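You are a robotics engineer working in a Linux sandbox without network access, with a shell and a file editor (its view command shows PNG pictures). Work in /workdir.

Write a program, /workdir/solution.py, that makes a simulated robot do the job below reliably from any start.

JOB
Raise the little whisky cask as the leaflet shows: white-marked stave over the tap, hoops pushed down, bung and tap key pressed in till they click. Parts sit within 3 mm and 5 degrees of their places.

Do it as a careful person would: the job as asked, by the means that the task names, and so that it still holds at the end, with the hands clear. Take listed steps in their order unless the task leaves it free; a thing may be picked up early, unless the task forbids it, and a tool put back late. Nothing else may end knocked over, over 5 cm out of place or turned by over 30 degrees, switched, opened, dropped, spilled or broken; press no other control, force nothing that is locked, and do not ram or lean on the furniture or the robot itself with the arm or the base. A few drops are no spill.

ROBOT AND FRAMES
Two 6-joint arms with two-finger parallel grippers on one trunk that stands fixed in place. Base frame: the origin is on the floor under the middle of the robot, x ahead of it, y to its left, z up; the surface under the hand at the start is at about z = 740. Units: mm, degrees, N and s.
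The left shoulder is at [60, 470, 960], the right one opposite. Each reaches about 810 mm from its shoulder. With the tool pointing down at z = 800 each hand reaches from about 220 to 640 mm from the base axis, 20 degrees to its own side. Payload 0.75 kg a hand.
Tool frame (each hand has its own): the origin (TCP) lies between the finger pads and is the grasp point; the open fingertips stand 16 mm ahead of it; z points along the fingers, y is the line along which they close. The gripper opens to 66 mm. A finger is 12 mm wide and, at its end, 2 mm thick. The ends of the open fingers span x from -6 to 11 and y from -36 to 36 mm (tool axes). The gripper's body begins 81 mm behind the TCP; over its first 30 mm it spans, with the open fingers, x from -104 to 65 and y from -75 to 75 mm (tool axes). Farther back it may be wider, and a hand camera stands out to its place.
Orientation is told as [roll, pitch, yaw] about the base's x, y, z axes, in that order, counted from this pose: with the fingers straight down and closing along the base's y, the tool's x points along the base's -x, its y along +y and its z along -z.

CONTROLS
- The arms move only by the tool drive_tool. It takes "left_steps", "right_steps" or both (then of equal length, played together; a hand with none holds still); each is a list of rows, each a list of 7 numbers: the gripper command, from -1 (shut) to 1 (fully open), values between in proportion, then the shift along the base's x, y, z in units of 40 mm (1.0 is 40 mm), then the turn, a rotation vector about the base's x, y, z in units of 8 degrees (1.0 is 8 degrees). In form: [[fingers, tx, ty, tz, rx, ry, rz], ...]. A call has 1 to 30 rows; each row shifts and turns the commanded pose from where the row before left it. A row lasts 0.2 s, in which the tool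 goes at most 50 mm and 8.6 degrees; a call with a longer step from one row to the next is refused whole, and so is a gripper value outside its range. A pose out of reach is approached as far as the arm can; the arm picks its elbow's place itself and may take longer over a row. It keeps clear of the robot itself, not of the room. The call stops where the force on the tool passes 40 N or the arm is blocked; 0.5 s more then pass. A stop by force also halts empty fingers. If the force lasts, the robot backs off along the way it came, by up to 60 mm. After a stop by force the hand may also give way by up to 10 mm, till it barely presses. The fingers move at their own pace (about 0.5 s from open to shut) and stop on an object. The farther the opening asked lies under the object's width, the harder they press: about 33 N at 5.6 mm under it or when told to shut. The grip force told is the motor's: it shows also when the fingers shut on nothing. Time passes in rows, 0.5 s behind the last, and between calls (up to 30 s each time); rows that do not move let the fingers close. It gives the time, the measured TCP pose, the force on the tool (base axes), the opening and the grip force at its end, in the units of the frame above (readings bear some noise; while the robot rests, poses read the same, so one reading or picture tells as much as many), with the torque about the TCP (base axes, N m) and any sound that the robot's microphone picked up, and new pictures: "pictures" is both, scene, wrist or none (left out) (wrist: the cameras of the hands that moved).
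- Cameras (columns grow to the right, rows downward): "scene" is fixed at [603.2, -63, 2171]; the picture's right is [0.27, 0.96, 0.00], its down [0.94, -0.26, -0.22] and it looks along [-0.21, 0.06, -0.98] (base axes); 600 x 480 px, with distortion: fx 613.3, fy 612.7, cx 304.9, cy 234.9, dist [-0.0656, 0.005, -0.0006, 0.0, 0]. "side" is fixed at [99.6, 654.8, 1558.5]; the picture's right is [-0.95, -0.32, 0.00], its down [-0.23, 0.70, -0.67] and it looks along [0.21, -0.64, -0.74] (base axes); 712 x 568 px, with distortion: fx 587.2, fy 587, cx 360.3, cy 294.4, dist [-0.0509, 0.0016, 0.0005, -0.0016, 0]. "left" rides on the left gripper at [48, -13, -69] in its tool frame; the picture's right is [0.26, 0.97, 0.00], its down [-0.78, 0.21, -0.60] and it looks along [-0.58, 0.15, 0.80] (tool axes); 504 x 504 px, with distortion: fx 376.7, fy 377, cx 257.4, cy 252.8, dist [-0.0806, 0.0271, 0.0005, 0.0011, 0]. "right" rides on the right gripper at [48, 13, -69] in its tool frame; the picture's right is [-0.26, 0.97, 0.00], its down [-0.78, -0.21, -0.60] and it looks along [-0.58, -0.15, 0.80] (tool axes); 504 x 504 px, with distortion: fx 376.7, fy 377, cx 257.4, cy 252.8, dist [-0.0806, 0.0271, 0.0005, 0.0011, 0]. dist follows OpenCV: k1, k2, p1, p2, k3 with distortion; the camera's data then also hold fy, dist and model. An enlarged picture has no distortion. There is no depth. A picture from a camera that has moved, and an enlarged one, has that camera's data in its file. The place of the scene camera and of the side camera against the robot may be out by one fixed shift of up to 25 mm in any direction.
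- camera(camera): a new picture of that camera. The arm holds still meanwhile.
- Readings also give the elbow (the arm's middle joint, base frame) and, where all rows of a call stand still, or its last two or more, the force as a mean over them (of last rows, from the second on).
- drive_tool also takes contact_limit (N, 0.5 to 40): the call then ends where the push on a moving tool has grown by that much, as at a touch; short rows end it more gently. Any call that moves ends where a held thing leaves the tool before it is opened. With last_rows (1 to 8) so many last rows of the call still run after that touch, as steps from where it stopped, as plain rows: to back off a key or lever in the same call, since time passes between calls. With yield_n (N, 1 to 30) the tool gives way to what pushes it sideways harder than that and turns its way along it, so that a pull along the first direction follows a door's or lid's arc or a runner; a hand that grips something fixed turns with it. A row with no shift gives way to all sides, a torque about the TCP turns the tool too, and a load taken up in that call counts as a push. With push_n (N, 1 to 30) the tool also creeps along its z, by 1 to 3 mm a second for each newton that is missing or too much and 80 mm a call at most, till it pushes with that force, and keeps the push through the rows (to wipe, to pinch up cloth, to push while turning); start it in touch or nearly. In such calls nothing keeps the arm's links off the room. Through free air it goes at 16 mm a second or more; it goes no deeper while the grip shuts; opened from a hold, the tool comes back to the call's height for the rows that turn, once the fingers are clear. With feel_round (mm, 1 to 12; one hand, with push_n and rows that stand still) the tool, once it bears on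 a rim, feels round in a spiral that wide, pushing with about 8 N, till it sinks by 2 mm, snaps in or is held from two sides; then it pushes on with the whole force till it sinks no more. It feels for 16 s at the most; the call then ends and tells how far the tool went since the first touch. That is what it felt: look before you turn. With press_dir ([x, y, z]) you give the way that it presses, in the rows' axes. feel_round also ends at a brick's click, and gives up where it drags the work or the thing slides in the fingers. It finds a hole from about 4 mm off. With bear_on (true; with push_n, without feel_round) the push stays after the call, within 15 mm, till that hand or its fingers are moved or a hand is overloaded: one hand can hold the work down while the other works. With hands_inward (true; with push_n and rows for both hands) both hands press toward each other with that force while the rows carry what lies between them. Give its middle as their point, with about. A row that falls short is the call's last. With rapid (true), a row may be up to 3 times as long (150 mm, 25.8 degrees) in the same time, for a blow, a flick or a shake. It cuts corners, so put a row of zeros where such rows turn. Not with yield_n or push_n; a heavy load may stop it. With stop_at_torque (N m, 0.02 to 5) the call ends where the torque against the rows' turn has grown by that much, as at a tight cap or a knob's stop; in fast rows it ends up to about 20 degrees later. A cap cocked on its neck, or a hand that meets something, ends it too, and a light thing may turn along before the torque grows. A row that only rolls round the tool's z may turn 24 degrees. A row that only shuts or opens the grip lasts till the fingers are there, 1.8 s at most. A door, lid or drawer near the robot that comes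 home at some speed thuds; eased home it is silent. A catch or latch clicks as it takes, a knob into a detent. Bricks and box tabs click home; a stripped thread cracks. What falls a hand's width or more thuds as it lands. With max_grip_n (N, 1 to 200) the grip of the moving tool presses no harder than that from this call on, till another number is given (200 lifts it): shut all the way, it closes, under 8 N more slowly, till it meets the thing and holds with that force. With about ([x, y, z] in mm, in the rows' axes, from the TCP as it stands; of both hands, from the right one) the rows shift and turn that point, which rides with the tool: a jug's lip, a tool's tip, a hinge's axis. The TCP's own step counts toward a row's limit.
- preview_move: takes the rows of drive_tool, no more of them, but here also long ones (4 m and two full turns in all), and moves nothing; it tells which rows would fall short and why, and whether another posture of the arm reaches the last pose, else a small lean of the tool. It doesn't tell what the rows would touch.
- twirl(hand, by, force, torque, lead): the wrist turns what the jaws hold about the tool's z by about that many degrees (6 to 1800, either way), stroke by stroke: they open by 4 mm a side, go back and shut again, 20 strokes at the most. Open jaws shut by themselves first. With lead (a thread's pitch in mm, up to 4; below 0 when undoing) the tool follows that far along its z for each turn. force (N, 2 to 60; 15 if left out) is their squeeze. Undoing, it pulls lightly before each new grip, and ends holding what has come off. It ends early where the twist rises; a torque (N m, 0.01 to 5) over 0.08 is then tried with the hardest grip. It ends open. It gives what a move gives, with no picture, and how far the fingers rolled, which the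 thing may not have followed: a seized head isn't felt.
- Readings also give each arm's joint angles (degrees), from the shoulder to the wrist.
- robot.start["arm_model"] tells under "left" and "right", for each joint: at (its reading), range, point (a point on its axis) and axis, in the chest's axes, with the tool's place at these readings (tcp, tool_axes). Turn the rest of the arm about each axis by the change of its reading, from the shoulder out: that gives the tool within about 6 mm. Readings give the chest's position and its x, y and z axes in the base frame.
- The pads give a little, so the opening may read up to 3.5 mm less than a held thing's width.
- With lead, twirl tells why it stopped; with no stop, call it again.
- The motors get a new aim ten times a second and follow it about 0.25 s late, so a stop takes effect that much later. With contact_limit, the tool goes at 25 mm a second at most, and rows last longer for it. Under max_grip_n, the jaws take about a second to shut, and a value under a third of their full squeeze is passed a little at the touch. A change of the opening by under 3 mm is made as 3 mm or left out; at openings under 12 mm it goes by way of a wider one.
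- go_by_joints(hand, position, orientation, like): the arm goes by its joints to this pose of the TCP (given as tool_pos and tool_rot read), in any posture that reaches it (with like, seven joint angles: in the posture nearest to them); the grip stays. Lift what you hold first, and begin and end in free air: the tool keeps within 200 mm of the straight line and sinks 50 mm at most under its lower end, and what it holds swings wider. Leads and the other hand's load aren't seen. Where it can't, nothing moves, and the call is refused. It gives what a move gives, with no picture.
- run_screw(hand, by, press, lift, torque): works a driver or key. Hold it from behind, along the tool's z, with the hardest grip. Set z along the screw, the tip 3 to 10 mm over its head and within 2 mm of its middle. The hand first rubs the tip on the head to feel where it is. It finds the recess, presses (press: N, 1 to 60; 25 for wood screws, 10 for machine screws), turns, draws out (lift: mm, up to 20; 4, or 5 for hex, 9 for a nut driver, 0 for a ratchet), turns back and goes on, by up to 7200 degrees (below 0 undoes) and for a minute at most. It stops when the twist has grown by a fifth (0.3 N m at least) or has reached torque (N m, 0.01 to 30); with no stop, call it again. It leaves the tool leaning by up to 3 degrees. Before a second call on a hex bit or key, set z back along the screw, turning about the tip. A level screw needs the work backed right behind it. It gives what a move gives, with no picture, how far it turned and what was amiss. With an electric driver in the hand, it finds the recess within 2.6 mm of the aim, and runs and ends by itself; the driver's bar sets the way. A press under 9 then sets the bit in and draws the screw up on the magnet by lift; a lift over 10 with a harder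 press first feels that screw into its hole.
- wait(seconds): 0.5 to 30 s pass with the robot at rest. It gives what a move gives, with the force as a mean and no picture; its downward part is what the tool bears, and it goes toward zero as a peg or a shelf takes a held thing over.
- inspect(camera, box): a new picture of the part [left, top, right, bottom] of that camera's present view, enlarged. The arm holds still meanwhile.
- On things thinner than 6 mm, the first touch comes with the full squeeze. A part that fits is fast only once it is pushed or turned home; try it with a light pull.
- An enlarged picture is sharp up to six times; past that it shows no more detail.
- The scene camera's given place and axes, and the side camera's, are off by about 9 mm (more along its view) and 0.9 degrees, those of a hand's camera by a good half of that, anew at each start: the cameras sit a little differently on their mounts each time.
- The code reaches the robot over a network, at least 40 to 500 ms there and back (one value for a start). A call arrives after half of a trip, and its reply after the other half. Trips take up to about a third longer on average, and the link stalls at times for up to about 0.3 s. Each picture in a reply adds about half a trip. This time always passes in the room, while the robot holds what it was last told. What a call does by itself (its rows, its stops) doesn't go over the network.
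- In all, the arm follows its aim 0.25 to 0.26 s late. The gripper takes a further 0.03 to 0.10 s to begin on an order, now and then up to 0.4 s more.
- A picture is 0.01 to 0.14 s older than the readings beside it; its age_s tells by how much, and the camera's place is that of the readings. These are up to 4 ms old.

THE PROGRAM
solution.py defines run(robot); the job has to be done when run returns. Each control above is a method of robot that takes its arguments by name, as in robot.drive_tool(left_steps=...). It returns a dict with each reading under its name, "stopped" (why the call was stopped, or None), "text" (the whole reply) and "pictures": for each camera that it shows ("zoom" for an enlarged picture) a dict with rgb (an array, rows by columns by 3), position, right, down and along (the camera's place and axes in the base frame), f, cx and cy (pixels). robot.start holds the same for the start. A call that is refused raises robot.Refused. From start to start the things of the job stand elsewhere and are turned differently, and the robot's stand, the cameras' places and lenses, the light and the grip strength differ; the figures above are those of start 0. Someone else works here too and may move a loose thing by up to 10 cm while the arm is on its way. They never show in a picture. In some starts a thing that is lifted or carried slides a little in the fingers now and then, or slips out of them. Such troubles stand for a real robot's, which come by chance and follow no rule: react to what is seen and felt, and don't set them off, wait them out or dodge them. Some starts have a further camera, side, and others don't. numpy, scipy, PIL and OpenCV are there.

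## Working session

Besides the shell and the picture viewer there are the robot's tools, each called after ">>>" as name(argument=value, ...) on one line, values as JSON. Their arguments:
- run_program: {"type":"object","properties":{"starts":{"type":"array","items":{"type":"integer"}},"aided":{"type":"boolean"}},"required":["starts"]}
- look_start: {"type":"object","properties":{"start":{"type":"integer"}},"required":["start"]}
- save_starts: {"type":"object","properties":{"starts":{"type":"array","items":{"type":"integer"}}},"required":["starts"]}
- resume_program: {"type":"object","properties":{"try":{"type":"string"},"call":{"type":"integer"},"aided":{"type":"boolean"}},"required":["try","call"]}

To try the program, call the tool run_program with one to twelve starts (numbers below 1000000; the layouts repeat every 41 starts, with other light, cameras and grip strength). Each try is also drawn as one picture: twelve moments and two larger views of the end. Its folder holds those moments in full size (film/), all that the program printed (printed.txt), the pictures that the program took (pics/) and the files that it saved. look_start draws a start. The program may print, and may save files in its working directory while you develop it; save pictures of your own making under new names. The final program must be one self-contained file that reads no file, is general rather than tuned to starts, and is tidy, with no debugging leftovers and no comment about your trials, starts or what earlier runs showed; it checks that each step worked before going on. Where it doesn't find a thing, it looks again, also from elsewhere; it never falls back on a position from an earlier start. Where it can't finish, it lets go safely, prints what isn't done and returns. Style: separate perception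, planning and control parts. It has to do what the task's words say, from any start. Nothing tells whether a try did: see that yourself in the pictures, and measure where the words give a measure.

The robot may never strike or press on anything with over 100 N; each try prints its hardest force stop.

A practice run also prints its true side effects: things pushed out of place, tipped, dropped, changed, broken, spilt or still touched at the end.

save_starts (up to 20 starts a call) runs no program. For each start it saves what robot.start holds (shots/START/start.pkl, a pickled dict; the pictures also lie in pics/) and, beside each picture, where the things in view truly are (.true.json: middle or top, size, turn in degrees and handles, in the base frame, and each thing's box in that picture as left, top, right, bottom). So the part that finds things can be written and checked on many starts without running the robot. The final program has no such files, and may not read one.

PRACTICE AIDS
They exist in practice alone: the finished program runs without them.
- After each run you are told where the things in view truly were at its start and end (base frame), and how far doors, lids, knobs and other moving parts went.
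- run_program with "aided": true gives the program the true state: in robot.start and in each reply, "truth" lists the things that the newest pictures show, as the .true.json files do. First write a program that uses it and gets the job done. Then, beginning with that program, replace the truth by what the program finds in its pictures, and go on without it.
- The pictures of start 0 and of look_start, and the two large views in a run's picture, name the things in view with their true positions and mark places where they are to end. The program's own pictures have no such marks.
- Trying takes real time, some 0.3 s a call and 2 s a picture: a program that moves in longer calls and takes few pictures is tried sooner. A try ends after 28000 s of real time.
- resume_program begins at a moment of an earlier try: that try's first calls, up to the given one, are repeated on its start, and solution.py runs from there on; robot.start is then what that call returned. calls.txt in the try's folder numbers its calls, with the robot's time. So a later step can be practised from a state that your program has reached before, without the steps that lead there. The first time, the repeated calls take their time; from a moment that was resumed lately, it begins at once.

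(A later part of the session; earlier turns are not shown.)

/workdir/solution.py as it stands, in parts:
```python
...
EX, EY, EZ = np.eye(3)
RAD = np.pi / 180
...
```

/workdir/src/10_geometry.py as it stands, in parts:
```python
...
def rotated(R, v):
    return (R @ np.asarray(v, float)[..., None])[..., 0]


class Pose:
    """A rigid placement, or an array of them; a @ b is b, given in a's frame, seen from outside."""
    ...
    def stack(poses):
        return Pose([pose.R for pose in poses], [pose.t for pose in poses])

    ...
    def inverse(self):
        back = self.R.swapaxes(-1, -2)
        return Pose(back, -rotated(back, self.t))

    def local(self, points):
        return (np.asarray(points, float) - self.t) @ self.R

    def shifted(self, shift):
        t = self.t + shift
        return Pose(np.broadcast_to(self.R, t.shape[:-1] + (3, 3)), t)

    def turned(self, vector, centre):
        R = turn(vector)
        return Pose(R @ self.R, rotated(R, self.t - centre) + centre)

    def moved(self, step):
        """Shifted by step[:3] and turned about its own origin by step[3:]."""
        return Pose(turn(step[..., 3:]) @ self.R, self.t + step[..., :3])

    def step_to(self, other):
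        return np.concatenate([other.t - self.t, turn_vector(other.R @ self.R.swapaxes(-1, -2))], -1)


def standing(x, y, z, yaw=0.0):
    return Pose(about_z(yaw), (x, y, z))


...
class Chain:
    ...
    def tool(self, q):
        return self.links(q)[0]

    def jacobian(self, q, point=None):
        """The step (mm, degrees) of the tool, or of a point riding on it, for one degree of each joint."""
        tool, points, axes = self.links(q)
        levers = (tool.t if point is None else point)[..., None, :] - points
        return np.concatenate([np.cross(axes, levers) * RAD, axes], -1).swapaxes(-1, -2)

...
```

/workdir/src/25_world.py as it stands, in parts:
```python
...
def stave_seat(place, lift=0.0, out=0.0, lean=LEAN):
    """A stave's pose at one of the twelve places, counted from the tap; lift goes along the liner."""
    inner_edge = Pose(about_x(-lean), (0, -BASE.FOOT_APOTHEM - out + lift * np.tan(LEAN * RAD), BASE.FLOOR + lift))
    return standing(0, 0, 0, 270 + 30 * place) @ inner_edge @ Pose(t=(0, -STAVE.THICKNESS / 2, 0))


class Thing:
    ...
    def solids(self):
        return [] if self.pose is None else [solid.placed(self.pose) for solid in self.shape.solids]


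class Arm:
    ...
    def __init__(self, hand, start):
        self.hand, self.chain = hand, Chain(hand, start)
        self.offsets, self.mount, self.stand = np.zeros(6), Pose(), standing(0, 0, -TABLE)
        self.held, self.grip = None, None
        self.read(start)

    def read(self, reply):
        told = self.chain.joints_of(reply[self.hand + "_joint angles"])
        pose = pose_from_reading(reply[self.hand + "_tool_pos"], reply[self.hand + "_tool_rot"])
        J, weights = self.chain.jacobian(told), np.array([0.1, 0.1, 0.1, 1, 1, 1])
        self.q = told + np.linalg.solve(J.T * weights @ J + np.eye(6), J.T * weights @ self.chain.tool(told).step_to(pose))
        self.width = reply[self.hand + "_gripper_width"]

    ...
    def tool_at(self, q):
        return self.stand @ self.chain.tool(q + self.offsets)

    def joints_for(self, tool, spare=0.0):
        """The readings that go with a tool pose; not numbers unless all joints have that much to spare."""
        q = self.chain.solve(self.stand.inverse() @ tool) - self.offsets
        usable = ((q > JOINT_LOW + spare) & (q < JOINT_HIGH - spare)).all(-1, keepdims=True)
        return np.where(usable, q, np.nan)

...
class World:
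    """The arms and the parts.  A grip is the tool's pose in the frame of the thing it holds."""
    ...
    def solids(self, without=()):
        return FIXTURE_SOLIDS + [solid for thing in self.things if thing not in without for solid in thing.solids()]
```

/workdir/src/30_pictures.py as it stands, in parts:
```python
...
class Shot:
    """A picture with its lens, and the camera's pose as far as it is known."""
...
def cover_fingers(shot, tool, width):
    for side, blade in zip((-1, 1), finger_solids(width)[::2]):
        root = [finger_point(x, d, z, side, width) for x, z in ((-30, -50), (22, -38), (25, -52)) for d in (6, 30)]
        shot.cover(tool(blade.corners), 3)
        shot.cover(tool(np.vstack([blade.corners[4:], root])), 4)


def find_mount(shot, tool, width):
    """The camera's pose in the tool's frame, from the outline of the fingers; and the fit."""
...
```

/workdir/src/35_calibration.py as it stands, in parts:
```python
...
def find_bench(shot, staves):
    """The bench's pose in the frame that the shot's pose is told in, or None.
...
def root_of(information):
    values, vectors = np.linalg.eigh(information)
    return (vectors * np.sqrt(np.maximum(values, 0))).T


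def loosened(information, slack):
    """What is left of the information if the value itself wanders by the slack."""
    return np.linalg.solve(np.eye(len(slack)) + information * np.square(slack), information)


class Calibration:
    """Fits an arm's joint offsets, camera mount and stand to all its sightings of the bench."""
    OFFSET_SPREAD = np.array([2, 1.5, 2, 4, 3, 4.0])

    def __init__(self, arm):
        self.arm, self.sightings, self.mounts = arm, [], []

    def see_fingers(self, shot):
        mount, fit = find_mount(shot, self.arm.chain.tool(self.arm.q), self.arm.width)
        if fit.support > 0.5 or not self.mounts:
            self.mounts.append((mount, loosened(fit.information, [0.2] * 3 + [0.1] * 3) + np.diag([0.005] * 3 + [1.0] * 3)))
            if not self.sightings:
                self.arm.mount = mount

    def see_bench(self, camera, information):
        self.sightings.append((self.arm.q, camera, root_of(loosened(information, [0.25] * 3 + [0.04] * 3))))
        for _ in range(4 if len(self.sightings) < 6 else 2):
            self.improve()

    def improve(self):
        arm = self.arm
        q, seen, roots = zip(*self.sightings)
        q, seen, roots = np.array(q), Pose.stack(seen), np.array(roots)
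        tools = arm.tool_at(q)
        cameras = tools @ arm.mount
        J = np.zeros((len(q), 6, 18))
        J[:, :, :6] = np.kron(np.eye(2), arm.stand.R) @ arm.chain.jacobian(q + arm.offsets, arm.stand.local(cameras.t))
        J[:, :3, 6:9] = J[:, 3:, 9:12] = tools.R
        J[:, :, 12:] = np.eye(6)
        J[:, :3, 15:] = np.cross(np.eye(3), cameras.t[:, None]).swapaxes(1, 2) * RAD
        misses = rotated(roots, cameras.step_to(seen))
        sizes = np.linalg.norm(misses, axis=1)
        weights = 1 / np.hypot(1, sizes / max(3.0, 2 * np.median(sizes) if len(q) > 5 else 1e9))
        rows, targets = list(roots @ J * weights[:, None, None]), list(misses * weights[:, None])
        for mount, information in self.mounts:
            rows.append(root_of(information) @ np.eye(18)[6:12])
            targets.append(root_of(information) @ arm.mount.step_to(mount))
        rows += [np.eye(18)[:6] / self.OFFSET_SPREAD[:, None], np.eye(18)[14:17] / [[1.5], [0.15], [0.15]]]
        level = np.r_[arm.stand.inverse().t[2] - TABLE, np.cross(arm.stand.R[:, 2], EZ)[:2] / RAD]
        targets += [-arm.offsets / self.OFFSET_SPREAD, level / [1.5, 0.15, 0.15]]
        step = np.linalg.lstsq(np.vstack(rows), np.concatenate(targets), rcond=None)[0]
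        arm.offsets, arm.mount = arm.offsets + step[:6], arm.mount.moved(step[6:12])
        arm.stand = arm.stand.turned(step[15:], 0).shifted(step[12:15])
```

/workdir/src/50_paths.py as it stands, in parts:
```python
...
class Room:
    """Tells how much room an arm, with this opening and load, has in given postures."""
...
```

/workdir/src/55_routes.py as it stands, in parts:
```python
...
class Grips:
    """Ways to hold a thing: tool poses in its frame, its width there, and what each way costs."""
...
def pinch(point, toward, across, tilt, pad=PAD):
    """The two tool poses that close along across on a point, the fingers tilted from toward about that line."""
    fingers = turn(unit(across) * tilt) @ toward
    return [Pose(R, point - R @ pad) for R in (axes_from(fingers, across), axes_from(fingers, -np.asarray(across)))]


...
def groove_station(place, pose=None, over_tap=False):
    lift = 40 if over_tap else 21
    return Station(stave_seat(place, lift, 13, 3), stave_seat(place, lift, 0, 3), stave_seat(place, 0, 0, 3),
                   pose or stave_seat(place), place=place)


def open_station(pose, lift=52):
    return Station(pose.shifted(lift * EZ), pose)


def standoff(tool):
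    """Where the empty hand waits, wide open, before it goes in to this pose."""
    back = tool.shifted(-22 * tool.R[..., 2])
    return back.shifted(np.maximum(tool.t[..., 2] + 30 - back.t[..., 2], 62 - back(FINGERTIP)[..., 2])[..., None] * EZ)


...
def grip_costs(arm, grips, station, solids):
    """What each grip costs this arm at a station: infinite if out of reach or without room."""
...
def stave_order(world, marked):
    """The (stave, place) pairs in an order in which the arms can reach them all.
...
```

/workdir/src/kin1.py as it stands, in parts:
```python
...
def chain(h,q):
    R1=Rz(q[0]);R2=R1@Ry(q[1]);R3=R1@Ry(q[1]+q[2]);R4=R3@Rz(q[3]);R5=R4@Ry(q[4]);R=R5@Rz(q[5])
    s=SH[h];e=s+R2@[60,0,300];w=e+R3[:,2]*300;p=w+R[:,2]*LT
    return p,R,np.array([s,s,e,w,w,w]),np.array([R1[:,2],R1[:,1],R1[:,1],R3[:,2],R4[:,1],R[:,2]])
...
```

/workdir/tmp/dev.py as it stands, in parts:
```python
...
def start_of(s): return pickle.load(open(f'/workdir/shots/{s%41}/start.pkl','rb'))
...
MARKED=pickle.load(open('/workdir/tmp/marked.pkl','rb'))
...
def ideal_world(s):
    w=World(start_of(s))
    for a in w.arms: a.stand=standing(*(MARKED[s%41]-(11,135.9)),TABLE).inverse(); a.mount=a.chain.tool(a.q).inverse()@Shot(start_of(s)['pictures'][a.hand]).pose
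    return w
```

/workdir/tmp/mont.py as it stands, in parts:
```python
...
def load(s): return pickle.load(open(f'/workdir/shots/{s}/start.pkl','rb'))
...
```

```bash
cd /workdir; cat src/50_paths.py src/55_routes.py src/60_servo.py; cat tmp/dev.py tmp/r2.py tmp/mock0.py
```

```text
# ======================================================================================
# Planning: clearance and free paths
# ======================================================================================

class Room:
    """Tells how much room an arm, with this opening and load, has in given postures."""
    PLENTY = 40.0

    def __init__(self, arm, solids, width, load=(), other=None):
        self.arm, self.width, self.load = arm, width, load
        self.solids = list(solids) + KEEP_OUT + [TABLE_TOP, arm.plate()]
        self.lows = np.array([solid.low for solid in self.solids])
        self.highs = np.array([solid.high for solid in self.solids])
        self.other = None
        if other is not None:
            centres, radii = other.balls(other.q, other.width)
            coarse = (radii > 0) | (np.arange(len(radii)) % 9 == 0)
            self.other = centres[coarse], np.maximum(radii[coarse], 8) + 10

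    def at(self, q, plenty=PLENTY):
        centres, radii = self.arm.balls(np.atleast_2d(q), self.width, self.load)
        count = len(centres)
        centres, radii = centres.reshape(-1, 3), np.tile(radii, count)
        low, high = (centres - (radii + plenty)[:, None]).T, (centres + (radii + plenty)[:, None]).T
        room = np.full(len(centres), float(plenty))
        for index in np.flatnonzero(((self.lows < high.max(1)) & (self.highs > low.min(1))).all(1)):
            solid = self.solids[index]
            near = np.flatnonzero((low[2] < solid.high[2]) & (low[1] < solid.high[1]) & (high[1] > solid.low[1])
                                  & (low[0] < solid.high[0]) & (high[0] > solid.low[0]))
            room[near] = np.minimum(room[near], solid.gap(centres[near]) - radii[near])
        if self.other is not None:
            some = np.flatnonzero((radii > 0) | (np.arange(len(radii)) % 5 == 0))
            room[some] = np.minimum(room[some], (cdist(centres[some], self.other[0]) - self.other[1]).min(1) - radii[some])
        return room.reshape(count, -1).min(1)


JOINT_LEVERS = np.array([8.0, 8.0, 6.0, 4.0, 4.0, 2.0])


def travel(a, b):
    """About how far (mm) the hand goes between two postures."""
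    return np.linalg.norm((a - b) * JOINT_LEVERS, axis=-1)


def between(a, b, spacing):
    return a + (b - a) * np.linspace(0, 1, int(travel(a, b) / spacing) + 2)[:, None]


def stepping_stones(arm, ends, dice, count=700):
    """Postures to pass through: near a path's ends, round the cask, and anywhere between."""
    share = np.clip(dice.uniform(-0.6, 1.6, (count, 1)), 0, 1)
    mixed = ends[0] + share * (ends[1] - ends[0])
    tools = Pose(about_z(dice.uniform(-180, 180, count) * (dice.random(count) < 0.5)), np.zeros(3)) @ arm.tool_at(mixed)
    shifts = (dice.normal(0, 1, (count, 3)) + 0.7 * EZ) * dice.choice([25, 50, 100], (count, 1))
    drawn_in = np.clip(mixed + dice.normal(0, 15, (count, 6)) + (0, -30, 25, 0, 0, 0), JOINT_LOW + 4, JOINT_HIGH - 4)
    stones = np.vstack([arm.joints_for(tools.shifted(shifts), 3), drawn_in[:count // 5]])
    stones = stones[np.isfinite(stones[:, 0])]
    return stones[np.argsort(travel(stones[:, None], ends).sum(1) * dice.uniform(1, 1.4, len(stones)))]


def find_path(room, start, goal):
    """Postures to go through by the joints, as far from everything as can be; None if there is no way."""
    ends = np.array([start, goal])
    at_ends, dice = room.at(ends), np.random.default_rng(0)

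    def passable(q):
        needed = np.minimum(wanted, (at_ends - 2 + 0.1 * np.maximum(travel(q[:, None], ends) - 30, 0)).min(1))
        return room.at(q, wanted) >= needed

    def open_way(a, b):
        return all(passable(between(a, b, spacing)).all() for spacing in (70, max(wanted * 0.6, 6)))

    def straightened(path):
        kept = [0]
        while kept[-1] < len(path) - 1:
            ahead = range(len(path) - 1, kept[-1] + 1, -1)
            kept.append(next((k for k in ahead if open_way(path[kept[-1]], path[k])), kept[-1] + 1))
        return [path[k] for k in kept[1:]]

    for wanted in (24, 16, 10, 6):
        if open_way(start, goal):
            return [goal]
        trees = [[[start]], [[goal]]]
        stones = stepping_stones(room.arm, ends, dice)
        for stone in stones[passable(stones)]:
            reached = []
            for tree in trees:
                branch = tree[travel(np.array([path[-1] for path in tree]), stone).argmin()]
                if open_way(branch[-1], stone):
                    tree.append(branch + [stone])
                    reached.append(branch)
            if len(reached) == 2:
                return straightened(reached[0] + [stone] + reached[1][::-1])
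    return None


# ======================================================================================
# Planning: grips, routes from station to station, and views
# ======================================================================================

PAD = np.array([2.8, 0.0, 10.0])


class Grips:
    """Ways to hold a thing: tool poses in its frame, its width there, and what each way costs."""

    def __init__(self, ways):
        poses, widths, openings, costs = zip(*ways)
        self.poses, self.widths, self.openings, self.costs = Pose.stack(poses), *map(np.array, (widths, openings, costs))


def pinch(point, toward, across, tilt, pad=PAD):
    """The two tool poses that close along across on a point, the fingers tilted from toward about that line."""
    fingers = turn(unit(across) * tilt) @ toward
    return [Pose(R, point - R @ pad) for R in (axes_from(fingers, across), axes_from(fingers, -np.asarray(across)))]


STAVE_GRIPS = Grips([(pose, STAVE.THICKNESS, 20, 0.6 * (tilt / 60) ** 2 + 0.06 * (12 - depth))
                     for tilt in range(-70, 71, 10) for depth in (12, 7)
                     for pose in pinch((0, 0, STAVE.LENGTH - depth), -EZ, EY, tilt)])


class Station:
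    """A pose in which a thing can rest, and its poses on the way there from free air."""

    def __init__(self, *way, place=None):
        self.way, self.pose, self.place = way, way[-1], place


def groove_station(place, pose=None, over_tap=False):
    lift = 40 if over_tap else 21
    return Station(stave_seat(place, lift, 13, 3), stave_seat(place, lift, 0, 3), stave_seat(place, 0, 0, 3),
                   pose or stave_seat(place), place=place)


def open_station(pose, lift=52):
    return Station(pose.shifted(lift * EZ), pose)


def standoff(tool):
    """Where the empty hand waits, wide open, before it goes in to this pose."""
    back = tool.shifted(-22 * tool.R[..., 2])
    return back.shifted(np.maximum(tool.t[..., 2] + 30 - back.t[..., 2], 62 - back(FINGERTIP)[..., 2])[..., None] * EZ)


def strain(q):
    """A cost for postures near the joints' limits."""
    return (np.maximum(0, 1 - np.minimum(q - JOINT_LOW, JOINT_HIGH - q) / 25) ** 2).sum(-1)


def grip_costs(arm, grips, station, solids):
    """What each grip costs this arm at a station: infinite if out of reach or without room."""
    tools = [pose @ grips.poses for pose in station.way]
    waiting = standoff(tools[-1])
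    halfway = Pose(waiting.R, (waiting.t + 2 * tools[-1].t) / 3)
    postures = np.array([arm.joints_for(tool, 4) for tool in [*tools, halfway, waiting]])
    costs = np.nan_to_num(grips.costs / 2 + 0.4 * strain(postures).max(0), nan=np.inf)
    for width, opening in set(zip(grips.widths, grips.openings)):
        some = np.flatnonzero(np.isfinite(costs) & (grips.widths == width) & (grips.openings == opening))
        if len(some):
            rooms = [Room(arm, solids, gap).at(postures[stage, some], 8) - less
                     for stage, gap, less in ((0, width, 2), (-3, opening, 0), (-2, opening, 0), (-1, 66, 3))]
            least = np.min(rooms, axis=0)
            costs[some] += np.where(least > 0.7, 0.1 * np.maximum(4 - least, 0) ** 2, np.inf)
    return costs


Move = collections.namedtuple("Move", "arm grip start end")


def cheapest_route(arms, starts, relays, goals, costs_at):
    """(cost, moves) from one of the starts to one of the goals, by way of relays if need be."""
    stations = [*starts, *relays, *goals]
    table = np.array([[costs_at(arm, station) for arm in arms] for station in stations])
    pairs = (table[:, None] + table[None]).reshape(len(stations), len(stations), -1)
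    steps = pairs.min(2) + 1.5
    steps[:, :len(starts)] = steps[-len(goals):] = np.inf
    total, previous, _ = dijkstra(steps, indices=range(len(starts)), return_predecessors=True, min_only=True)
    here = len(stations) - len(goals) + total[-len(goals):].argmin()
    cost, moves = total[here], []
    while np.isfinite(cost) and here >= len(starts):
        arm, grip = divmod(pairs[previous[here], here].argmin(), table.shape[2])
        moves.insert(0, Move(arms[arm], grip, stations[previous[here]], stations[here]))
        here = previous[here]
    return cost, moves


def stave_order(world, marked):
    """The (stave, place) pairs in an order in which the arms can reach them all.

    The ring is taken apart in thought, the handiest place first, and raised the other way round.
    """
    arms = world.arms
    slots = {stave: open_station(stave.pose) for stave in world.staves if stave is not marked}
    at_slots = {(arm, station): grip_costs(arm, STAVE_GRIPS, station, world.solids([stave]))
                for stave, station in slots.items() for arm in arms}
    for costs in at_slots.values():
        costs += 0.01 * np.isfinite(costs).sum()
    grooves, filled, order = [groove_station(place) for place in range(12)], set(range(12)), []

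    @functools.cache
    def at_groove(arm, place, neighbours):
        solids = world.solids() + [STAVE.solids[0].placed(stave_seat(other)) for other in neighbours]
        return grip_costs(arm, STAVE_GRIPS, grooves[place], solids)

    def costs_at(arm, station):
        if station.place is None:
            return at_slots[arm, station]
        return at_groove(arm, station.place, frozenset(others & {(station.place + side) % 12 for side in (-1, 1)}))

    for _ in range(11):
        options = []
        for place in filled - {0}:
            others = filled - {place}
            relays = [grooves[free] for free in range(12) if free not in filled]
            cost, moves = cheapest_route(arms, list(slots.values()), relays, [grooves[place]], costs_at)
            beside = sum((place + side) % 12 in others for side in (-1, 1))
            options.append((cost + 0.6 * (place < 6) + 0.3 * beside, place, moves))
        _, place, moves = min(options, key=lambda option: option[0])
        stave = next(stave for stave, station in slots.items() if not moves or station is moves[0].start)
        del slots[stave]
        filled.remove(place)
        order.append((stave, place))
    return [(marked, 0)] + order[::-1]


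AIM_RAY = unit([0, -0.2, 1])


def view_postures(arm, centre, distances, elevations):
    """Postures in which the hand's camera looks at a point through the gap of the open fingers."""
    distance, elevation, azimuth, roll = grid(distances, elevations, np.arange(0, 360, 20), np.arange(0, 360, 30)).T
    R = about_z(azimuth) @ about_y(-90 - elevation) @ about_z(roll)
    cameras = Pose(R @ axes_from(AIM_RAY, EY).T, centre - R[..., 2] * distance[:, None])
    q = arm.joints_for(cameras @ arm.mount.inverse(), 8)
    return q[np.isfinite(q[:, 0])]


def best_view(room, postures, costs, points, solids):
    """The cheap posture with room around it from which most of the points can be seen, or None."""
    order = np.argsort(costs)[:400]
    order = order[room.at(postures[order]) > 22][:60] if len(order) else order
    if not len(order):
        return None
    eyes = (room.arm.tool_at(postures[order]) @ room.arm.mount).t
    seen = np.array([unhidden(points, eye, solids).mean() for eye in eyes])
    return postures[order[np.argmin(costs[order] + 2500 * (1 - seen))]]


# ======================================================================================
# Control: moving the soft arms
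# ======================================================================================

class Mishap(Exception):
    """A step did not go as planned."""


ROW_UNITS = np.array([40, 40, 40, 8, 8, 8.0])
ROW_TIME = 0.2
SAG_PER_NM = np.array([0, 0.15, 0.095, 0.8, 0.65, 0])
FRICTION = np.array([0.14, 0.58, 0.38, 0.17, 0.18, 0.15])


class Servo:
    """Drives one arm.  Its joints sag and stick, so the command has to lead them."""

    def __init__(self, robot, world, arm):
        self.robot, self.world, self.arm = robot, world, arm
        self.aim, self.aim_known, self.fingers = arm.q, False, 1.0
        self.way, self.bias, self.trim, self.friction = np.zeros(6), np.zeros(6), np.zeros(6), FRICTION.copy()
        self.reply = None

    def call(self, control, **arguments):
        try:
            self.reply = getattr(self.robot, control)(**arguments)
        except self.robot.Refused as refusal:
            raise Mishap(f"{control} was refused: {refusal}") from refusal
        for arm in self.world.arms:
            arm.read(self.reply)
        if self.reply["stopped"]:
            self.aim, self.aim_known = self.arm.q, False
            raise Mishap(self.reply["stopped"])

    def sag(self, q):
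        tool, points, axes = self.arm.chain.links(q)
        torque = 0
        for mass, centre, joints in ((0.8, points[..., 2, :], 2), (0.65, points[..., 3, :], 3), (0.8, tool((-5, 0, -116)), 6)):
            lever = (np.cross(centre[..., None, :] - points, -EZ) * axes).sum(-1) / 1000
            torque = torque + 9.81 * mass * lever * (np.arange(6) < joints)
        return SAG_PER_NM * torque - self.bias

    def command_for(self, q):
        return q - self.sag(q) + self.friction * self.way + self.trim

    def take_over(self):
        """Name the commanded pose outright, so that later rows count from a known one."""
        self.way, self.trim = np.zeros(6), np.zeros(6)
        aim = self.command_for(self.arm.q)
        pose = self.arm.chain.tool(aim)
        with contextlib.suppress(Mishap):
            self.call("go_by_joints", hand=self.arm.hand, position=pose.t.tolist(), orientation=angles_of(pose).tolist(),
                      like=np.insert(aim * self.arm.chain.signs, 2, 0).tolist())
            self.aim, self.aim_known = aim, True

    def play(self, aims):
        """Send these commanded postures as rows, in as few calls as can be."""
        chain, fine = self.arm.chain, [self.aim]
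        for aim in aims:
            step = chain.tool(fine[-1]).step_to(chain.tool(aim))
            parts = int(max(length(step[:3]) / 44, length(step[3:]) / 8.0)) + 1
            fine += list(np.linspace(fine[-1], aim, parts + 1)[1:])
        poses = chain.tool(np.array(fine))
        rows = np.c_[np.full(len(fine) - 1, self.fingers), np.round(poses[:-1].step_to(poses[1:]) / ROW_UNITS, 6)]
        for first in range(0, len(rows), 30):
            self.call("drive_tool", **{self.arm.hand + "_steps": rows[first:first + 30].tolist()})
            self.aim = fine[min(first + 30, len(rows))]

    def rest(self, rows=1):
        self.play([self.aim] * rows)

    def go(self, postures, speed):
        """Through these postures at about this speed (mm/s), easing in and out of each."""
        aims, here = [], self.arm.q
        for q in postures:
            if not np.isfinite(q).all():
                raise Mishap("a pose is out of reach")
            self.way = np.where(np.abs(q - here) > 0.12, np.sign(q - here), self.way)
            poses = self.arm.chain.tool(np.linspace(here, q, 9))
            steps = poses[:-1].step_to(poses[1:]) * 8
            needed = max(np.linalg.norm(steps[:, :3], axis=1).max() / (speed * ROW_TIME),
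                         np.linalg.norm(steps[:, 3:], axis=1).max() / min(7.5, speed / 12))
            pace = np.r_[0.25, 0.65, np.ones(int(needed - 0.8)), 0.65, 0.25] if needed > 1.8 else np.array([0.3, 0.7])
            aims += list(self.command_for(here + np.outer(np.cumsum(pace) / pace.sum(), q - here)))
            here = q
        self.play(aims + aims[-1:])

    def travel(self, postures, speed=170):
        """A move through free air; where it ends tells of the joints' sag and friction."""
        if not self.aim_known:
            self.take_over()
        before = ([self.arm.q] + list(postures))[-2]
        self.trim = np.zeros(6)
        self.go(postures, speed)
        short = np.clip(postures[-1] - self.arm.q, -0.6, 0.6) * (np.abs(postures[-1] - before) > 1.5)
        self.bias += 0.08 * short
        self.friction = np.clip(self.friction + 0.06 * short * self.way, 0.4 * FRICTION, 2.5 * FRICTION)

    def line(self, tool, speed):
        """In a straight line to a true tool pose."""
        start = self.arm.tool
        step = start.step_to(tool)
        shares = np.linspace(0, 1, int(length(step[:3]) / 18 + length(step[3:]) / 12) + 2)[1:]
        self.trim *= 0.5
        self.go(self.arm.joints_for(start.moved(np.outer(shares, step))), speed)

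    def settle(self, tool, tolerance, points=((0, 0, 0),), weights=(1, 1, 1), tries=4):
        """Correct what is left of a move, till these points of the tool's frame are near enough."""
        q = self.arm.joints_for(tool)
        for _ in range(tries if np.isfinite(q).all() else 0):
            if np.linalg.norm((tool(points) - self.arm.tool(points)) * weights, axis=1).max() < tolerance:
                break
            error = np.clip(q - self.arm.q, -1, 1)
            way = np.where(np.abs(error) > 0.1, np.sign(error), self.way)
            aim = self.aim + 0.8 * error + 0.8 * self.friction * (way - self.way)
            self.way, self.trim = way, self.trim + 0.8 * error
            self.play([aim, aim])

    def open_to(self, width):
        if self.fingers != width / 33 - 1:
            self.fingers = width / 33 - 1
            self.rest(2)

    def shut(self):
        self.fingers = -1.0
        self.rest(3)

import os,glob,pickle,json,time,sys
os.environ['OMP_NUM_THREADS']='1'; os.environ['OPENBLAS_NUM_THREADS']='1'
for f in sorted(glob.glob('/workdir/src/[0-9]*.py')): exec(compile(open(f).read(),f,'exec'))
np.set_printoptions(precision=2,suppress=True,linewidth=200)
def start_of(s): return pickle.load(open(f'/workdir/shots/{s%41}/start.pkl','rb'))
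def canvas(shot,scale=1): return cv2.resize((255*(shot.rgb[...,::-1]/255)**0.7).astype(np.uint8),None,fx=scale,fy=scale,interpolation=cv2.INTER_CUBIC)
def dots(im,uv,scale=1,col=(0,255,255)):
    for p in uv:
        q=((p+.5)*scale-.5)
        if abs(q).max()<5000: cv2.circle(im,(int(round(q[0]*8)),int(round(q[1]*8))),6,col,-1,cv2.LINE_AA,3)
    return im
def montage(ims,n,f='/workdir/tmp/a.png'):
    ims=list(ims)
    while len(ims)%n: ims.append(np.zeros_like(ims[0]))
    cv2.imwrite(f,np.vstack([np.hstack(ims[i:i+n]) for i in range(0,len(ims),n)]))
MARKED=pickle.load(open('/workdir/tmp/marked.pkl','rb'))
LAYOUTS={}
for _s,_m in sorted(MARKED.items()): LAYOUTS.setdefault(tuple(_m),_s)
def ideal_world(s):
    w=World(start_of(s))
    for a in w.arms: a.stand=standing(*(MARKED[s%41]-(11,135.9)),TABLE).inverse(); a.mount=a.chain.tool(a.q).inverse()@Shot(start_of(s)['pictures'][a.hand]).pose
    return w
exec(open('/workdir/tmp/dev.py').read())
for m,s in sorted(LAYOUTS.items(),key=lambda k:-np.hypot(k[0][0]-71,k[0][1]-606)):
    w=ideal_world(s); t0=time.time(); order=stave_order(w,w.staves[0]); t1=time.time(); out=[]; filled=set(); worst=0; fails=0
    for a in w.arms: a.q=np.array([0,-45,120,0,70,0.])
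    for st,k in order:
        solids=w.solids([st])
        cost,moves=cheapest_route(w.arms,[open_station(st.pose)],[groove_station(j) for j in range(1,12) if j not in filled and j!=k],[groove_station(k,over_tap=k==0)],lambda a,x:grip_costs(a,STAVE_GRIPS,x,solids))
        out.append(f'{w.staves.index(st)}'+''.join(f'>{mv.arm.hand[0]}{(mv.grip//4)*10-70}>{mv.end.place}' for mv in moves)+('' if moves else f'>FAIL{k}'))
        for mv in moves:
            a=mv.arm; g=STAVE_GRIPS.poses[mv.grip]; t=time.time()
            p=find_path(Room(a,solids+[LOOSE_LAYER],9,g.local(STAVE.skin),w.other(a)),a.joints_for(mv.start.way[0]@g),a.joints_for(mv.end.way[0]@g)); worst=max(worst,time.time()-t)
            if p is None: out[-1]+='!NOPATH'
            else: P=np.array([a.joints_for(mv.start.way[0]@g)]+p); fails=max(fails,travel(P[1:],P[:-1]).sum()-travel(P[0],P[-1]))
        st.pose=stave_seat(k); filled.add(k)
    print(tuple(map(int,m)),f'{t1-t0:.1f}s {time.time()-t1:.1f}s {worst:.1f}s',round(fails),' '.join(o for o in out if '!' in o or 'F' in o))
import pickle,faulthandler,sys,time
faulthandler.dump_traceback_later(25,exit=True)
sys.path.insert(0,'/workdir'); import solution
class R:
    start=pickle.load(open('/workdir/shots/1/start.pkl','rb')); n=0
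    def go_by_joints(s,**k): return s.start
    def drive_tool(s,**k):
        s.n+=1
        if s.n<3: print({a:(len(b),b[0]) for a,b in k.items()})
        return dict(s.start,stopped=None)
    def preview_move(s,**k): return dict(text='')
t=time.time(); r=R(); solution.run(r); print('done',r.n,time.time()-t)
```

View /workdir/start0/pics/000_side.png

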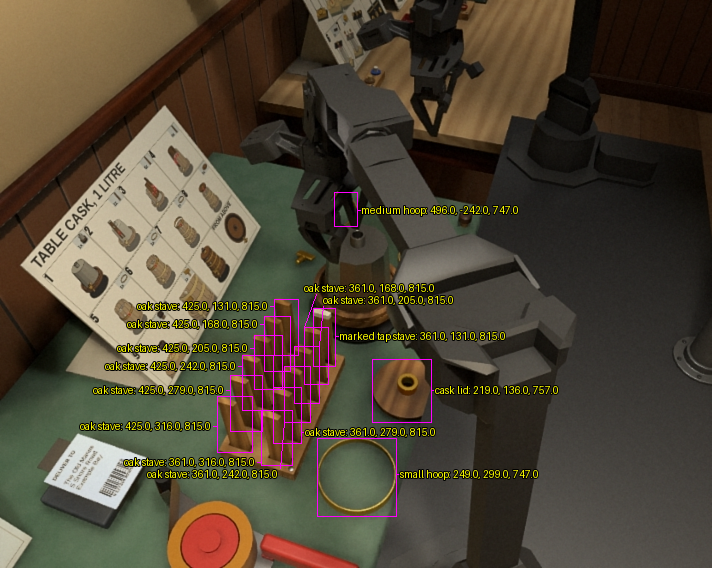

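```bash
cd /workdir; cat tmp/c3.py; cat tmp/r3.py; ls pics | head; ls runs/006_start2 runs/007_start1; cat shots/0/pics/000_side.true.json | head -c 1500
```

```text
exec(open('/workdir/tmp/dev.py').read())
ims=[]
for s in (1,2,6,10):
    m,log=pickle.load(open(f'runs/007_start{s}/log.pkl','rb')); st=start_of(s); w=World(st)
    for a in w.arms:
        c=Calibration(a); c.see_fingers(Shot(st['pictures'][a.hand])); out=[]; found=[]; t0=time.time()
        for i,(h,qc,r) in enumerate([l for l in log if l[0]==a.hand and l[2]['pictures']][:12]):
            a.read(r); sh=Shot(r['pictures'][h]); raw=standing(0,0,-TABLE)@a.chain.tool(a.q); sh.pose=raw@a.mount; cover_fingers(sh,raw,a.width)
            if a.width>60 and len(found)<3 or not c.sightings:
                b=find_bench(sh,w.staves); found.append(b is not None)
                if not c.sightings:
                    if b is None: continue
                    a.stand=b.inverse()@a.stand
            sh.pose=before=a.tool@a.mount; n=len(c.sightings)
            fit=locate_camera(sh,FIXTURES+[(t.shape,t.pose) for t in w.staves],(),(12,12,12,4,4,4),50 if n<5 else 10)
            p=sh.pose((0,0,220)); out.append(f'{length(before((0,0,220))-p):.1f}({fit.support:.2f})')
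            if fit.support>.5: c.see_bench(sh.pose,fit.information)
            if s==10 and a.hand=='left' and i in(0,4,5,9): im=canvas(sh); im[sh.free==0,2]+=60; ims.append(cv2.resize(im,(330,330),interpolation=cv2.INTER_AREA))
        print(s,a.hand,found,round(time.time()-t0,1),' '.join(out),a.stand.inverse().t.round(1))
montage(ims,4)
exec(open('/workdir/tmp/dev.py').read())
w=ideal_world(10); G=STAVE_GRIPS; w.staves[0].pose=stave_seat(0)
for a in w.arms:
    print([int(np.isfinite(grip_costs(a,G,groove_station(k),w.solids([w.staves[6]]))).sum()) for k in range(12)],[int(np.isfinite(grip_costs(a,G,open_station(t.pose),w.solids([t]))).sum()) for t in w.staves])
print([(w.staves.index(s),k) for s,k in stave_order(ideal_world(10),None)] if 0 else '')
solids=w.solids([w.staves[6]])
print(cheapest_route(w.arms,[open_station(w.staves[6].pose)],[groove_station(3)],[groove_station(5)],lambda a,x:grip_costs(a,G,x,solids)))
runs/006_start2:
calls.txt
film.png
log.pkl
printed.txt
solution.py

runs/007_start1:
calls.txt
film.png
log.pkl
printed.txt
solution.py
{"time_s": 0.0, "things": [{"name": "marked tap stave", "centre": [361.0, 131.0, 815.0], "size": [34.0, 9.0, 140.0], "yaw": 0.0, "tilt": 0, "foot_top_z": [745.0, 885.0], "box": [313, 308, 335, 366]}, {"name": "oak stave", "centre": [425.0, 316.0, 815.0], "size": [34.0, 9.0, 140.0], "yaw": 0.0, "tilt": 0, "foot_top_z": [745.0, 885.0], "box": [217, 396, 252, 452]}, {"name": "oak stave", "centre": [425.0, 279.0, 815.0], "size": [34.0, 9.0, 140.0], "yaw": 0.0, "tilt": 0, "foot_top_z": [745.0, 885.0], "box": [230, 375, 262, 431]}, {"name": "oak stave", "centre": [425.0, 242.0, 815.0], "size": [34.0, 9.0, 140.0], "yaw": 0.0, "tilt": 0, "foot_top_z": [745.0, 885.0], "box": [242, 355, 273, 410]}, {"name": "oak stave", "centre": [425.0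, 205.0, 815.0], "size": [34.0, 9.0, 140.0], "yaw": 0.0, "tilt": 0, "foot_top_z": [745.0, 885.0], "box": [254, 335, 282, 389]}, {"name": "oak stave", "centre": [425.0, 168.0, 815.0], "size": [34.0, 9.0, 140.0], "yaw": 0.0, "tilt": 0, "foot_top_z": [745.0, 885.0], "box": [264, 316, 290, 371]}, {"name": "oak stave", "centre": [425.0, 131.0, 815.0], "size": [34.0, 9.0, 140.0], "yaw": 0.0, "tilt": 0, "foot_top_z": [745.0, 885.0], "box": [274, 299, 298, 355]}, {"name": "oak stave", "centre": [361.0, 316.0, 815.0], "size": [34.0, 9.0, 140.0], "yaw": 0.0, "tilt": 0, "foot_top_z": [745.0, 885.0], "box": [261, 410, 292, 465]}, {"name": "oak stave", "centre": [361.0, 279.0, 815.0], "size": [34.0, 9.0, 140.0], "yaw": 0.0, "tilt": 0, "foot_top_z": [745.0, 885.0], "b
```

```bash
cd /workdir; cat > tmp/r3.py <<'E'
exec(open('/workdir/tmp/dev.py').read())
w=ideal_world(10); G=STAVE_GRIPS; w.staves[0].pose=stave_seat(0)
a=w.arms[1]; st=groove_station(3); solids=w.solids([w.staves[6]])
tools=[p@G.poses for p in st.way]; waiting=standoff(tools[-1]); halfway=Pose(waiting.R,(waiting.t+2*tools[-1].t)/3)
P=np.array([a.joints_for(t,4) for t in [*tools,halfway,waiting]])
some=np.flatnonzero(np.isfinite(P).all((0,2))); print(some)
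for stage,gap in ((0,9),(-3,20),(-2,20),(-1,66)):
    print(stage,Room(a,solids,gap).at(P[stage,some],8),[ (i,round(Room(a,[s],gap).at(P[stage,some],8).max(),1)) for i,s in enumerate(solids) if Room(a,[s],gap).at(P[stage,some],8).max()<4])
for a in w.arms:
    print([int(np.isfinite(grip_costs(a,G,groove_station(k),solids)).sum()) for k in range(12)],[int(np.isfinite(grip_costs(a,G,open_station(t.pose),w.solids([t]))).sum()) for t in w.staves])
w=ideal_world(10); print([(w.staves.index(s),k) for s,k in stave_order(w,w.staves[0])])
E
timeout 100 python3 tmp/r3.py
```

```text
[0 1 2 3 4 5 6 7]
0 [8. 8. 8. 8. 8. 8. 8. 8.] []
-3 [-9.43 -9.43 -9.86 -9.86 -8.99 -9.68 -4.02 -7.27] [(17, np.float64(-4.0))]
-2 [-3.64 -2.68 -3.29 -2.33  0.42 -2.83  5.38  2.13] []
-1 [8.   6.44 8.   8.   8.   8.   8.   8.  ] []
[30, 15, 16, 13, 0, 0, 17, 23, 13, 21, 20, 33] [29, 23, 40, 21, 40, 23, 39, 25, 26, 18, 15, 13]
[10, 0, 0, 0, 16, 12, 0, 0, 0, 0, 0, 1] [12, 0, 0, 0, 0, 0, 0, 0, 0, 0, 0, 0]
[(0, 0), (6, 5), (4, 4), (7, 6), (5, 3), (1, 2), (3, 1), (8, 7), (2, 8), (9, 9), (10, 10), (11, 11)]
```

```bash
cd /workdir; cat > tmp/r3.py <<'E'
exec(open('/workdir/tmp/dev.py').read())
w=ideal_world(10); w.staves[0].pose=stave_seat(0)
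keys=[(tilt,depth,x,op,f) for tilt in range(-70,-44,5) for depth in (9,7,5) for x in (-5,0,5) for op in (16,) for f in (0,1)]
G=Grips([(pinch((x,0,140-d),-EZ,EY,t)[f],9,op,0) for t,d,x,op,f in keys])
a=w.arms[1]; solids=w.solids([w.staves[6]])
c=[grip_costs(a,G,groove_station(k),solids) for k in (3,4,5)]
for i,k in enumerate(keys):
    if np.isfinite(c[0][i]): print(k,[round(x[i],2) for x in c])
keys=[(tilt,depth,x,op,f) for tilt in list(range(-90,-44,5))+list(range(45,91,5)) for depth in (12,7) for x in (-5,0,5) for op in (20,) for f in (0,1)]
G=Grips([(pinch((x,0,140-d),-EZ,EY,t)[f],9,op,0) for t,d,x,op,f in keys])
for k in (4,5):
    c=grip_costs(w.arms[0],G,groove_station(k),solids); print(k,[keys[i] for i in np.flatnonzero(np.isfinite(c))])
E
timeout 100 python3 tmp/r3.py
```

```text
(-55, 7, 0, 16, 0) [np.float64(1.5), np.float64(0.0), np.float64(0.05)]
(-55, 5, -5, 16, 0) [np.float64(0.66), np.float64(0.0), np.float64(0.05)]
(-55, 5, 0, 16, 0) [np.float64(0.63), np.float64(0.0), np.float64(0.05)]
4 []
5 []
```

```bash
cd /workdir; mkdir -p old; mv src/geo.py src/kin0.py src/kin1.py old/ 2>/dev/null; cat > tmp/f4.py <<'E'
exec(open('/workdir/tmp/dev.py').read())
for s in range(0,40,2):
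    st=start_of(s); w=World(st); out=[]
    for a in w.arms:
        c=Calibration(a); sh=Shot(st['pictures'][a.hand]); c.see_fingers(sh); sh.pose=a.tool@a.mount; cover_fingers(sh,a.tool,a.width); t=time.time()
        b=find_bench(sh,w.staves)
        out.append(f"{a.tool.t.round()} {None if b is None else (b.t[:2]-MARKED[s]+(11,135.9)).round()} {time.time()-t:.1f}")
    print(s,MARKED[s],*out)
E
timeout 300 python3 tmp/f4.py
```

```text
0 [361 131] [322. 145. 322.] None 2.5 [ 265. -115.  354.] None 2.4
2 [411 130] [306. 178. 322.] None 2.4 [278. -79. 365.] None 2.4
4 [361 230] [317. 273. 401.] None 2.4 [283. -55. 321.] None 2.4
6 [411 180] [350. 229. 323.] None 1.9 [283. -53. 321.] None 2.0
8 [411 330] [279. 426. 399.] None 1.7 [ 395. -471.  295.] None 1.7
10 [511 231] [349. 231. 349.] None 2.3 [285. -46. 321.] None 2.6
12 [361 230] [342. 370. 358.] None 2.1 [287. -20. 321.] None 1.7
14 [461 230] [343. 343. 375.] None 1.9 [289.  -1. 320.] None 1.7
16 [461 230] [319. 321. 428.] None 1.7 [287. -25. 321.] None 1.9
18 [411 230] [322. 380. 348.] None 1.7 [287. -24. 320.] None 1.6
20 [361 180] [311. 169. 322.] None 1.5 [279. -73. 321.] None 1.5
22 [411 130] [302. 183. 346.] None 1.5 [279. -75. 321.] [ 5. -5.] 0.5
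24 [411 130] [314. 163. 322.] None 1.5 [ 268. -106.  322.] None 1.4
26 [411 330] [350. 417. 412.] None 1.4 [ 395. -471.  295.] None 1.4
28 [411 130] [305. 179. 322.] None 1.4 [ 269. -106.  365.] None 1.4
30 [411 280] [276. 315. 435.] None 1.4 [288. -11. 320.] None 1.3
32 [361 -20] [282.  62. 321.] None 1.3 [ 332. -253.  322.] None 1.3
34 [411 130] [312. 167. 322.] None 1.4 [279. -73. 321.] [ 12. -19.] 0.5
36 [361 180] [331. 256. 352.] None 1.3 [272. -95. 321.] None 1.4
38 [361 180] [293. 199. 383.] None 1.5 [287. -29. 321.] [-3.  7.] 0.5
```

```bash
cd /workdir; python3 - <<'E'
import re
p='src/35_calibration.py'; s=open(p).read()
i=s.index('class Calibration:')
s=s[:i]+'''class Calibration:
    """Fits an arm's joint offsets, camera mount and stand to all its sightings of the bench."""
    OFFSET_SPREAD = np.array([2, 1.5, 2, 4, 3, 4.0])

    def __init__(self, arm):
        self.arm, self.sightings, self.mounts, self.covariance = arm, [], [], 100 * np.eye(18)

    def see_fingers(self, shot):
        mount, fit = find_mount(shot, self.arm.chain.tool(self.arm.q), self.arm.width)
        if fit.support > 0.5 or not self.mounts:
            self.mounts.append((mount, loosened(fit.information, [0.2] * 3 + [0.1] * 3) + np.diag([0.005] * 3 + [1.0] * 3)))
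            if not self.sightings:
                self.arm.mount = mount

    def see_bench(self, camera, information):
        self.sightings.append((self.arm.q, camera, root_of(loosened(information, [0.25] * 3 + [0.04] * 3))))
        for _ in range(4 if len(self.sightings) < 6 else 2):
            self.improve()

    def sensitivity(self, q):
        """The camera's poses in these postures, and their steps for a step of each unknown."""
        arm = self.arm
        tools = arm.tool_at(q)
        cameras = tools @ arm.mount
        J = np.zeros((len(q), 6, 18))
        J[:, :, :6] = np.kron(np.eye(2), arm.stand.R) @ arm.chain.jacobian(q + arm.offsets, arm.stand.local(cameras.t))
        J[:, :3, 6:9] = J[:, 3:, 9:12] = tools.R
        J[:, :, 12:] = np.eye(6)
        J[:, :3, 15:] = np.cross(np.eye(3), cameras.t[:, None]).swapaxes(1, 2) * RAD
        return cameras, J

    def doubt(self, q):
        """About how far off (mm) things in front of the camera may seem in these postures."""
        J = self.sensitivity(np.atleast_2d(q))[1] * np.array([1, 1, 1, 3, 3, 3])[:, None]
        return np.sqrt((J @ self.covariance * J).sum((1, 2)))

    def improve(self):
        arm = self.arm
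        q, seen, roots = zip(*self.sightings)
        cameras, J = self.sensitivity(np.array(q))
        misses = rotated(np.array(roots), cameras.step_to(Pose.stack(seen)))
        sizes = np.linalg.norm(misses, axis=1)
        weights = 1 / np.hypot(1, sizes / max(3.0, 2 * np.median(sizes) if len(q) > 5 else 1e9))
        rows, targets = list(np.array(roots) @ J * weights[:, None, None]), list(misses * weights[:, None])
        for mount, information in self.mounts:
            rows.append(root_of(information) @ np.eye(18)[6:12])
            targets.append(root_of(information) @ arm.mount.step_to(mount))
        rows += [np.eye(18)[:6] / self.OFFSET_SPREAD[:, None], np.eye(18)[14:17] / [[1.5], [0.15], [0.15]]]
        level = np.r_[arm.stand.inverse().t[2] - TABLE, np.cross(arm.stand.R[:, 2], EZ)[:2] / RAD]
        targets += [-arm.offsets / self.OFFSET_SPREAD, level / [1.5, 0.15, 0.15]]
        rows = np.vstack(rows)
        self.covariance = np.linalg.inv(rows.T @ rows)
        step = self.covariance @ rows.T @ np.concatenate(targets)
        arm.offsets, arm.mount = arm.offsets + step[:6], arm.mount.moved(step[6:12])
        arm.stand = arm.stand.turned(step[15:], 0).shifted(step[12:15])
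'''
open(p,'w').write(s)
p='src/25_world.py'; s=open(p).read()
s=s.replace("np.zeros(6), Pose(), standing(0, 0, -TABLE)","np.zeros(6), Pose(), standing(-400, 0, -TABLE)")
open(p,'w').write(s)
p='src/55_routes.py'; s=open(p).read()
s=s.replace('''STAVE_GRIPS = Grips([(pose, STAVE.THICKNESS, 20, 0.6 * (tilt / 60) ** 2 + 0.06 * (12 - depth))
                     for tilt in range(-70, 71, 10) for depth in (12, 7)''','''STAVE_GRIPS = Grips([(pose, STAVE.THICKNESS, opening, 0.6 * (tilt / 60) ** 2 + 0.1 * (12 - depth))
                     for tilt in range(-70, 71, 5) for depth, opening in ((12, 20), (5.5, 16))''')
open(p,'w').write(s)
E
sed -i 's/(mv.grip\/\/4)\*10-70/(mv.grip\/\/4)*5-70/; s/solids=w.solids(\[st\])/solids=w.solids([st])+[LOOSE_LAYER]/; s/.join(o for o in out if .*$/.join(out))/' tmp/r2.py; timeout 500 python3 tmp/r2.py
```

```text
(361, -20) 0.7s 3.5s 0.2s 587 0>r0>0 11>l-45>11>r-15>4 9>l-45>11>r0>3 8>l35>8>r0>2 10>l-40>1 6>r-40>5 7>l-45>11 2>r-10>10 4>r-25>9 5>r-40>8 1>r-10>7 3>r-25>6
(461, 81) 0.5s 3.1s 0.2s 342 0>l-30>0 6>l-40>2>r-15>5 4>l-30>1>r-5>4 2>l-30>1>r0>3 11>l-35>2>r-25>6 9>l-45>11 7>l-30>1>r15>10 5>l-30>1>r25>9 3>l-40>2 1>l-30>1 8>l30>7 10>l25>8
(461, 130) 0.6s 2.6s 0.2s 466 0>l-15>0 6>l-25>2>r-30>5 7>l-25>2>r-30>4 2>l-50>3 8>l35>6 5>l-25>2 3>l-20>1 10>l35>10 4>l20>7 9>l15>8 11>l15>9 1>l-25>11
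(411, 130) 0.6s 2.8s 0.2s 430 0>l-10>0 6>l-20>2>r-15>5 8>l-20>2>r-10>4 4>l-40>3 2>l-20>2 10>l-10>1 11>l25>6 9>l15>7 7>l10>8 5>l10>9 3>l10>10 1>l-10>11
(511, 231) 0.5s 2.2s 0.2s 343 0>l-5>0 4>l-25>3>r-55>5 2>l-25>3>r-55>4 6>l25>6 7>l-25>3 3>l-15>2 1>l-10>1 8>l15>7 5>l5>8 9>l-10>11 10>l5>10 11>l5>9
(461, 180) 0.5s 2.6s 0.2s 390 0>l-5>0 8>l-30>3>r-30>5 6>l-30>3>r-30>4 2>l-30>3 4>l-15>2 9>l-10>1 10>l25>6 7>l15>7 5>l10>8 11>l5>9 3>l5>10 1>l-5>11
(361, 131) 0.7s 3.2s 0.2s 318 0>l-5>0 8>l-5>1>r0>4 6>l-30>3 2>l-15>2 4>l-5>1 10>l35>5 11>l15>6 9>l5>7 7>l5>8 5>l0>11 3>l0>10 1>l0>9
(411, 180) 0.7s 3.1s 0.4s 364 0>l0>0 8>l-20>3>r-20>4 6>l30>5 2>l-20>3 4>l-10>2 10>l-5>1 9>l15>6 7>l5>7 5>l0>8 3>l0>11 11>l0>10 1>l0>9
(461, 230) 0.6s 2.6s 0.2s 475 0>l0>0 6>l-15>3>r-45>5 4>l-45>4 2>l-15>3 8>l-5>2 7>l0>1 5>l15>6 3>l5>7 1>l0>8 9>l0>11 10>l0>10 11>l0>9
(361, 180) 0.7s 3.0s 0.2s 244 0>l0>0 2>l-25>4 4>l-10>3 6>l-5>2 8>l0>1 10>l15>5 5>l5>6 7>l0>11 9>l0>10 3>l0>7 1>l0>8 11>l0>9
(411, 230) 0.8s 3.1s 0.3s 436 0>l0>0 4>l0>1 6>l0>2 2>l-5>3 8>l-15>4 7>l10>5 5>l5>6 3>l-5>7 1>l-5>8 9>l0>11 10>l0>10 11>l0>9
(361, 230) 0.7s 2.7s 0.2s 303 0>l0>0 2>l0>1 4>l0>2 6>l0>3 8>l0>4 3>l0>5 5>l0>11 7>l0>10 9>l0>9 10>l15>8 1>l0>7 11>l0>6
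(411, 280) 0.6s 2.6s 0.2s 280 0>l0>0 2>l0>1 4>l0>2 6>l0>3 5>l0>4 3>l0>5 7>l0>11 1>l-10>8 8>l0>10 9>l0>9 10>l15>7 11>l0>6
(411, 330) 0.6s 3.0s 0.3s 327 0>l0>0 2>l0>1 1>l0>2 3>l0>3 4>l0>4 10>l0>5 5>l-15>8 6>l0>11 11>l0>10 8>l0>9 7>l10>7 9>l0>6
```

```bash
cd /workdir; grep -n "robot\." runs/007_start1/solution.py runs/006_start2/solution.py | head; tail -3 runs/007_start1/calls.txt | cut -c1-300; python3 - <<'E'
import pickle
m,log=pickle.load(open('runs/007_start1/log.pkl','rb'))
r=[l[2] for l in log if l[2]['pictures']][0]
print(r.keys()); print(r['text'][:900]); print({k:(v if k!='rgb' else v.shape) for k,v in list(r['pictures'].values())[0].items()})
E
```

```text
runs/007_start1/solution.py:33:    r=robot.start; log=[]; rng=np.random.default_rng(1)
runs/007_start1/solution.py:43:            r=robot.drive_tool(**{h+'_steps':rows[i:i+30]},**k)
runs/006_start2/solution.py:12:        s.robot=robot; s.r=robot.start; s.log=[]
runs/006_start2/solution.py:20:            s.r=s.robot.drive_tool(**{h+'_steps':rows[i:i+30]},**k)
runs/006_start2/solution.py:26:        r=s.robot.camera(camera=c) if box is None else s.robot.inspect(camera=c,box=box)
70 201.6 s drive_tool
71 208.2 s drive_tool
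72 210.2 s drive_tool
dict_keys(['stopped', 'text', 'time_s', 'left_tool_pos', 'left_tool_rot', 'left_ft_force', 'left_mean force', 'left_moment', 'left_gripper_width', 'left_gripper_force', 'left_joint angles', 'left_elbow', 'right_tool_pos', 'right_tool_rot', 'right_ft_force', 'right_mean force', 'right_moment', 'right_gripper_width', 'right_gripper_force', 'right_joint angles', 'right_elbow', "left joints allow a turn about the tool's z of", 'chest position', 'chest axes', 'pictures'])
time_s: 12.2
left_tool_pos: [194.1, 37.9, 1038.5]
left_tool_rot: [-14.9, -12.5, 33.7]
left_ft_force: [0.3, 3.1, -0.2]
left_mean force: [-0.74, 3.67, -0.57]
left_moment: [0.13, 0.09, 0.07]
left_gripper_width: 66.0
left_gripper_force: 0.0
left_joint angles: [80.3, 11.7, 0.0, 81.1, -17.5, 78.7, 114.4]
left_elbow: [80.0, 353.1, 1241.9]
right_tool_pos: [310.5, -471.4, 1084.5]
right_tool_rot: [0.9, 0.7, 0.0]
right_ft_force: [3.5, 0.1, 2.5]
right_mean force: [3.5, 0.39, 2.32]
right_moment: [-0.01, 0.09, 0.03]
right_gripper_width: 66.0
right_gripper_force: 0.1
right_joint angles: [-1.0, -19.9, 0.0, 105.7, 0.9, 94.9, -0.9]
right_elbow: [14.0, -469.0, 1262.0]
left joints allow a turn about the tool's z of: [290.0, -60.0]
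chest position: [-0.1, 0.2, 960.0]
chest axes: [[1.0, 0.0, 0.0], [0.0, 1.0, 0.0], [0.0, 0.0, 1.0]]
{'position': array([ 138.9,    8.2, 1097.4]), 'right': array([-0.6809,  0.6694, -0.297 ]), 'down': array([0.342 , 0.6491, 0.6794]), 'along': array([ 0.6476,  0.361 , -0.6709]), 'f': 376.7, 'cx': 257.4, 'cy': 252.8, 'fy': 377.0, 'dist': array([-0.0806,  0.0271,  0.0005,  0.0011,  0.    ]), 'model': 'radial', 'age_s': 0.03, 'rgb': (504, 504, 3)}
```

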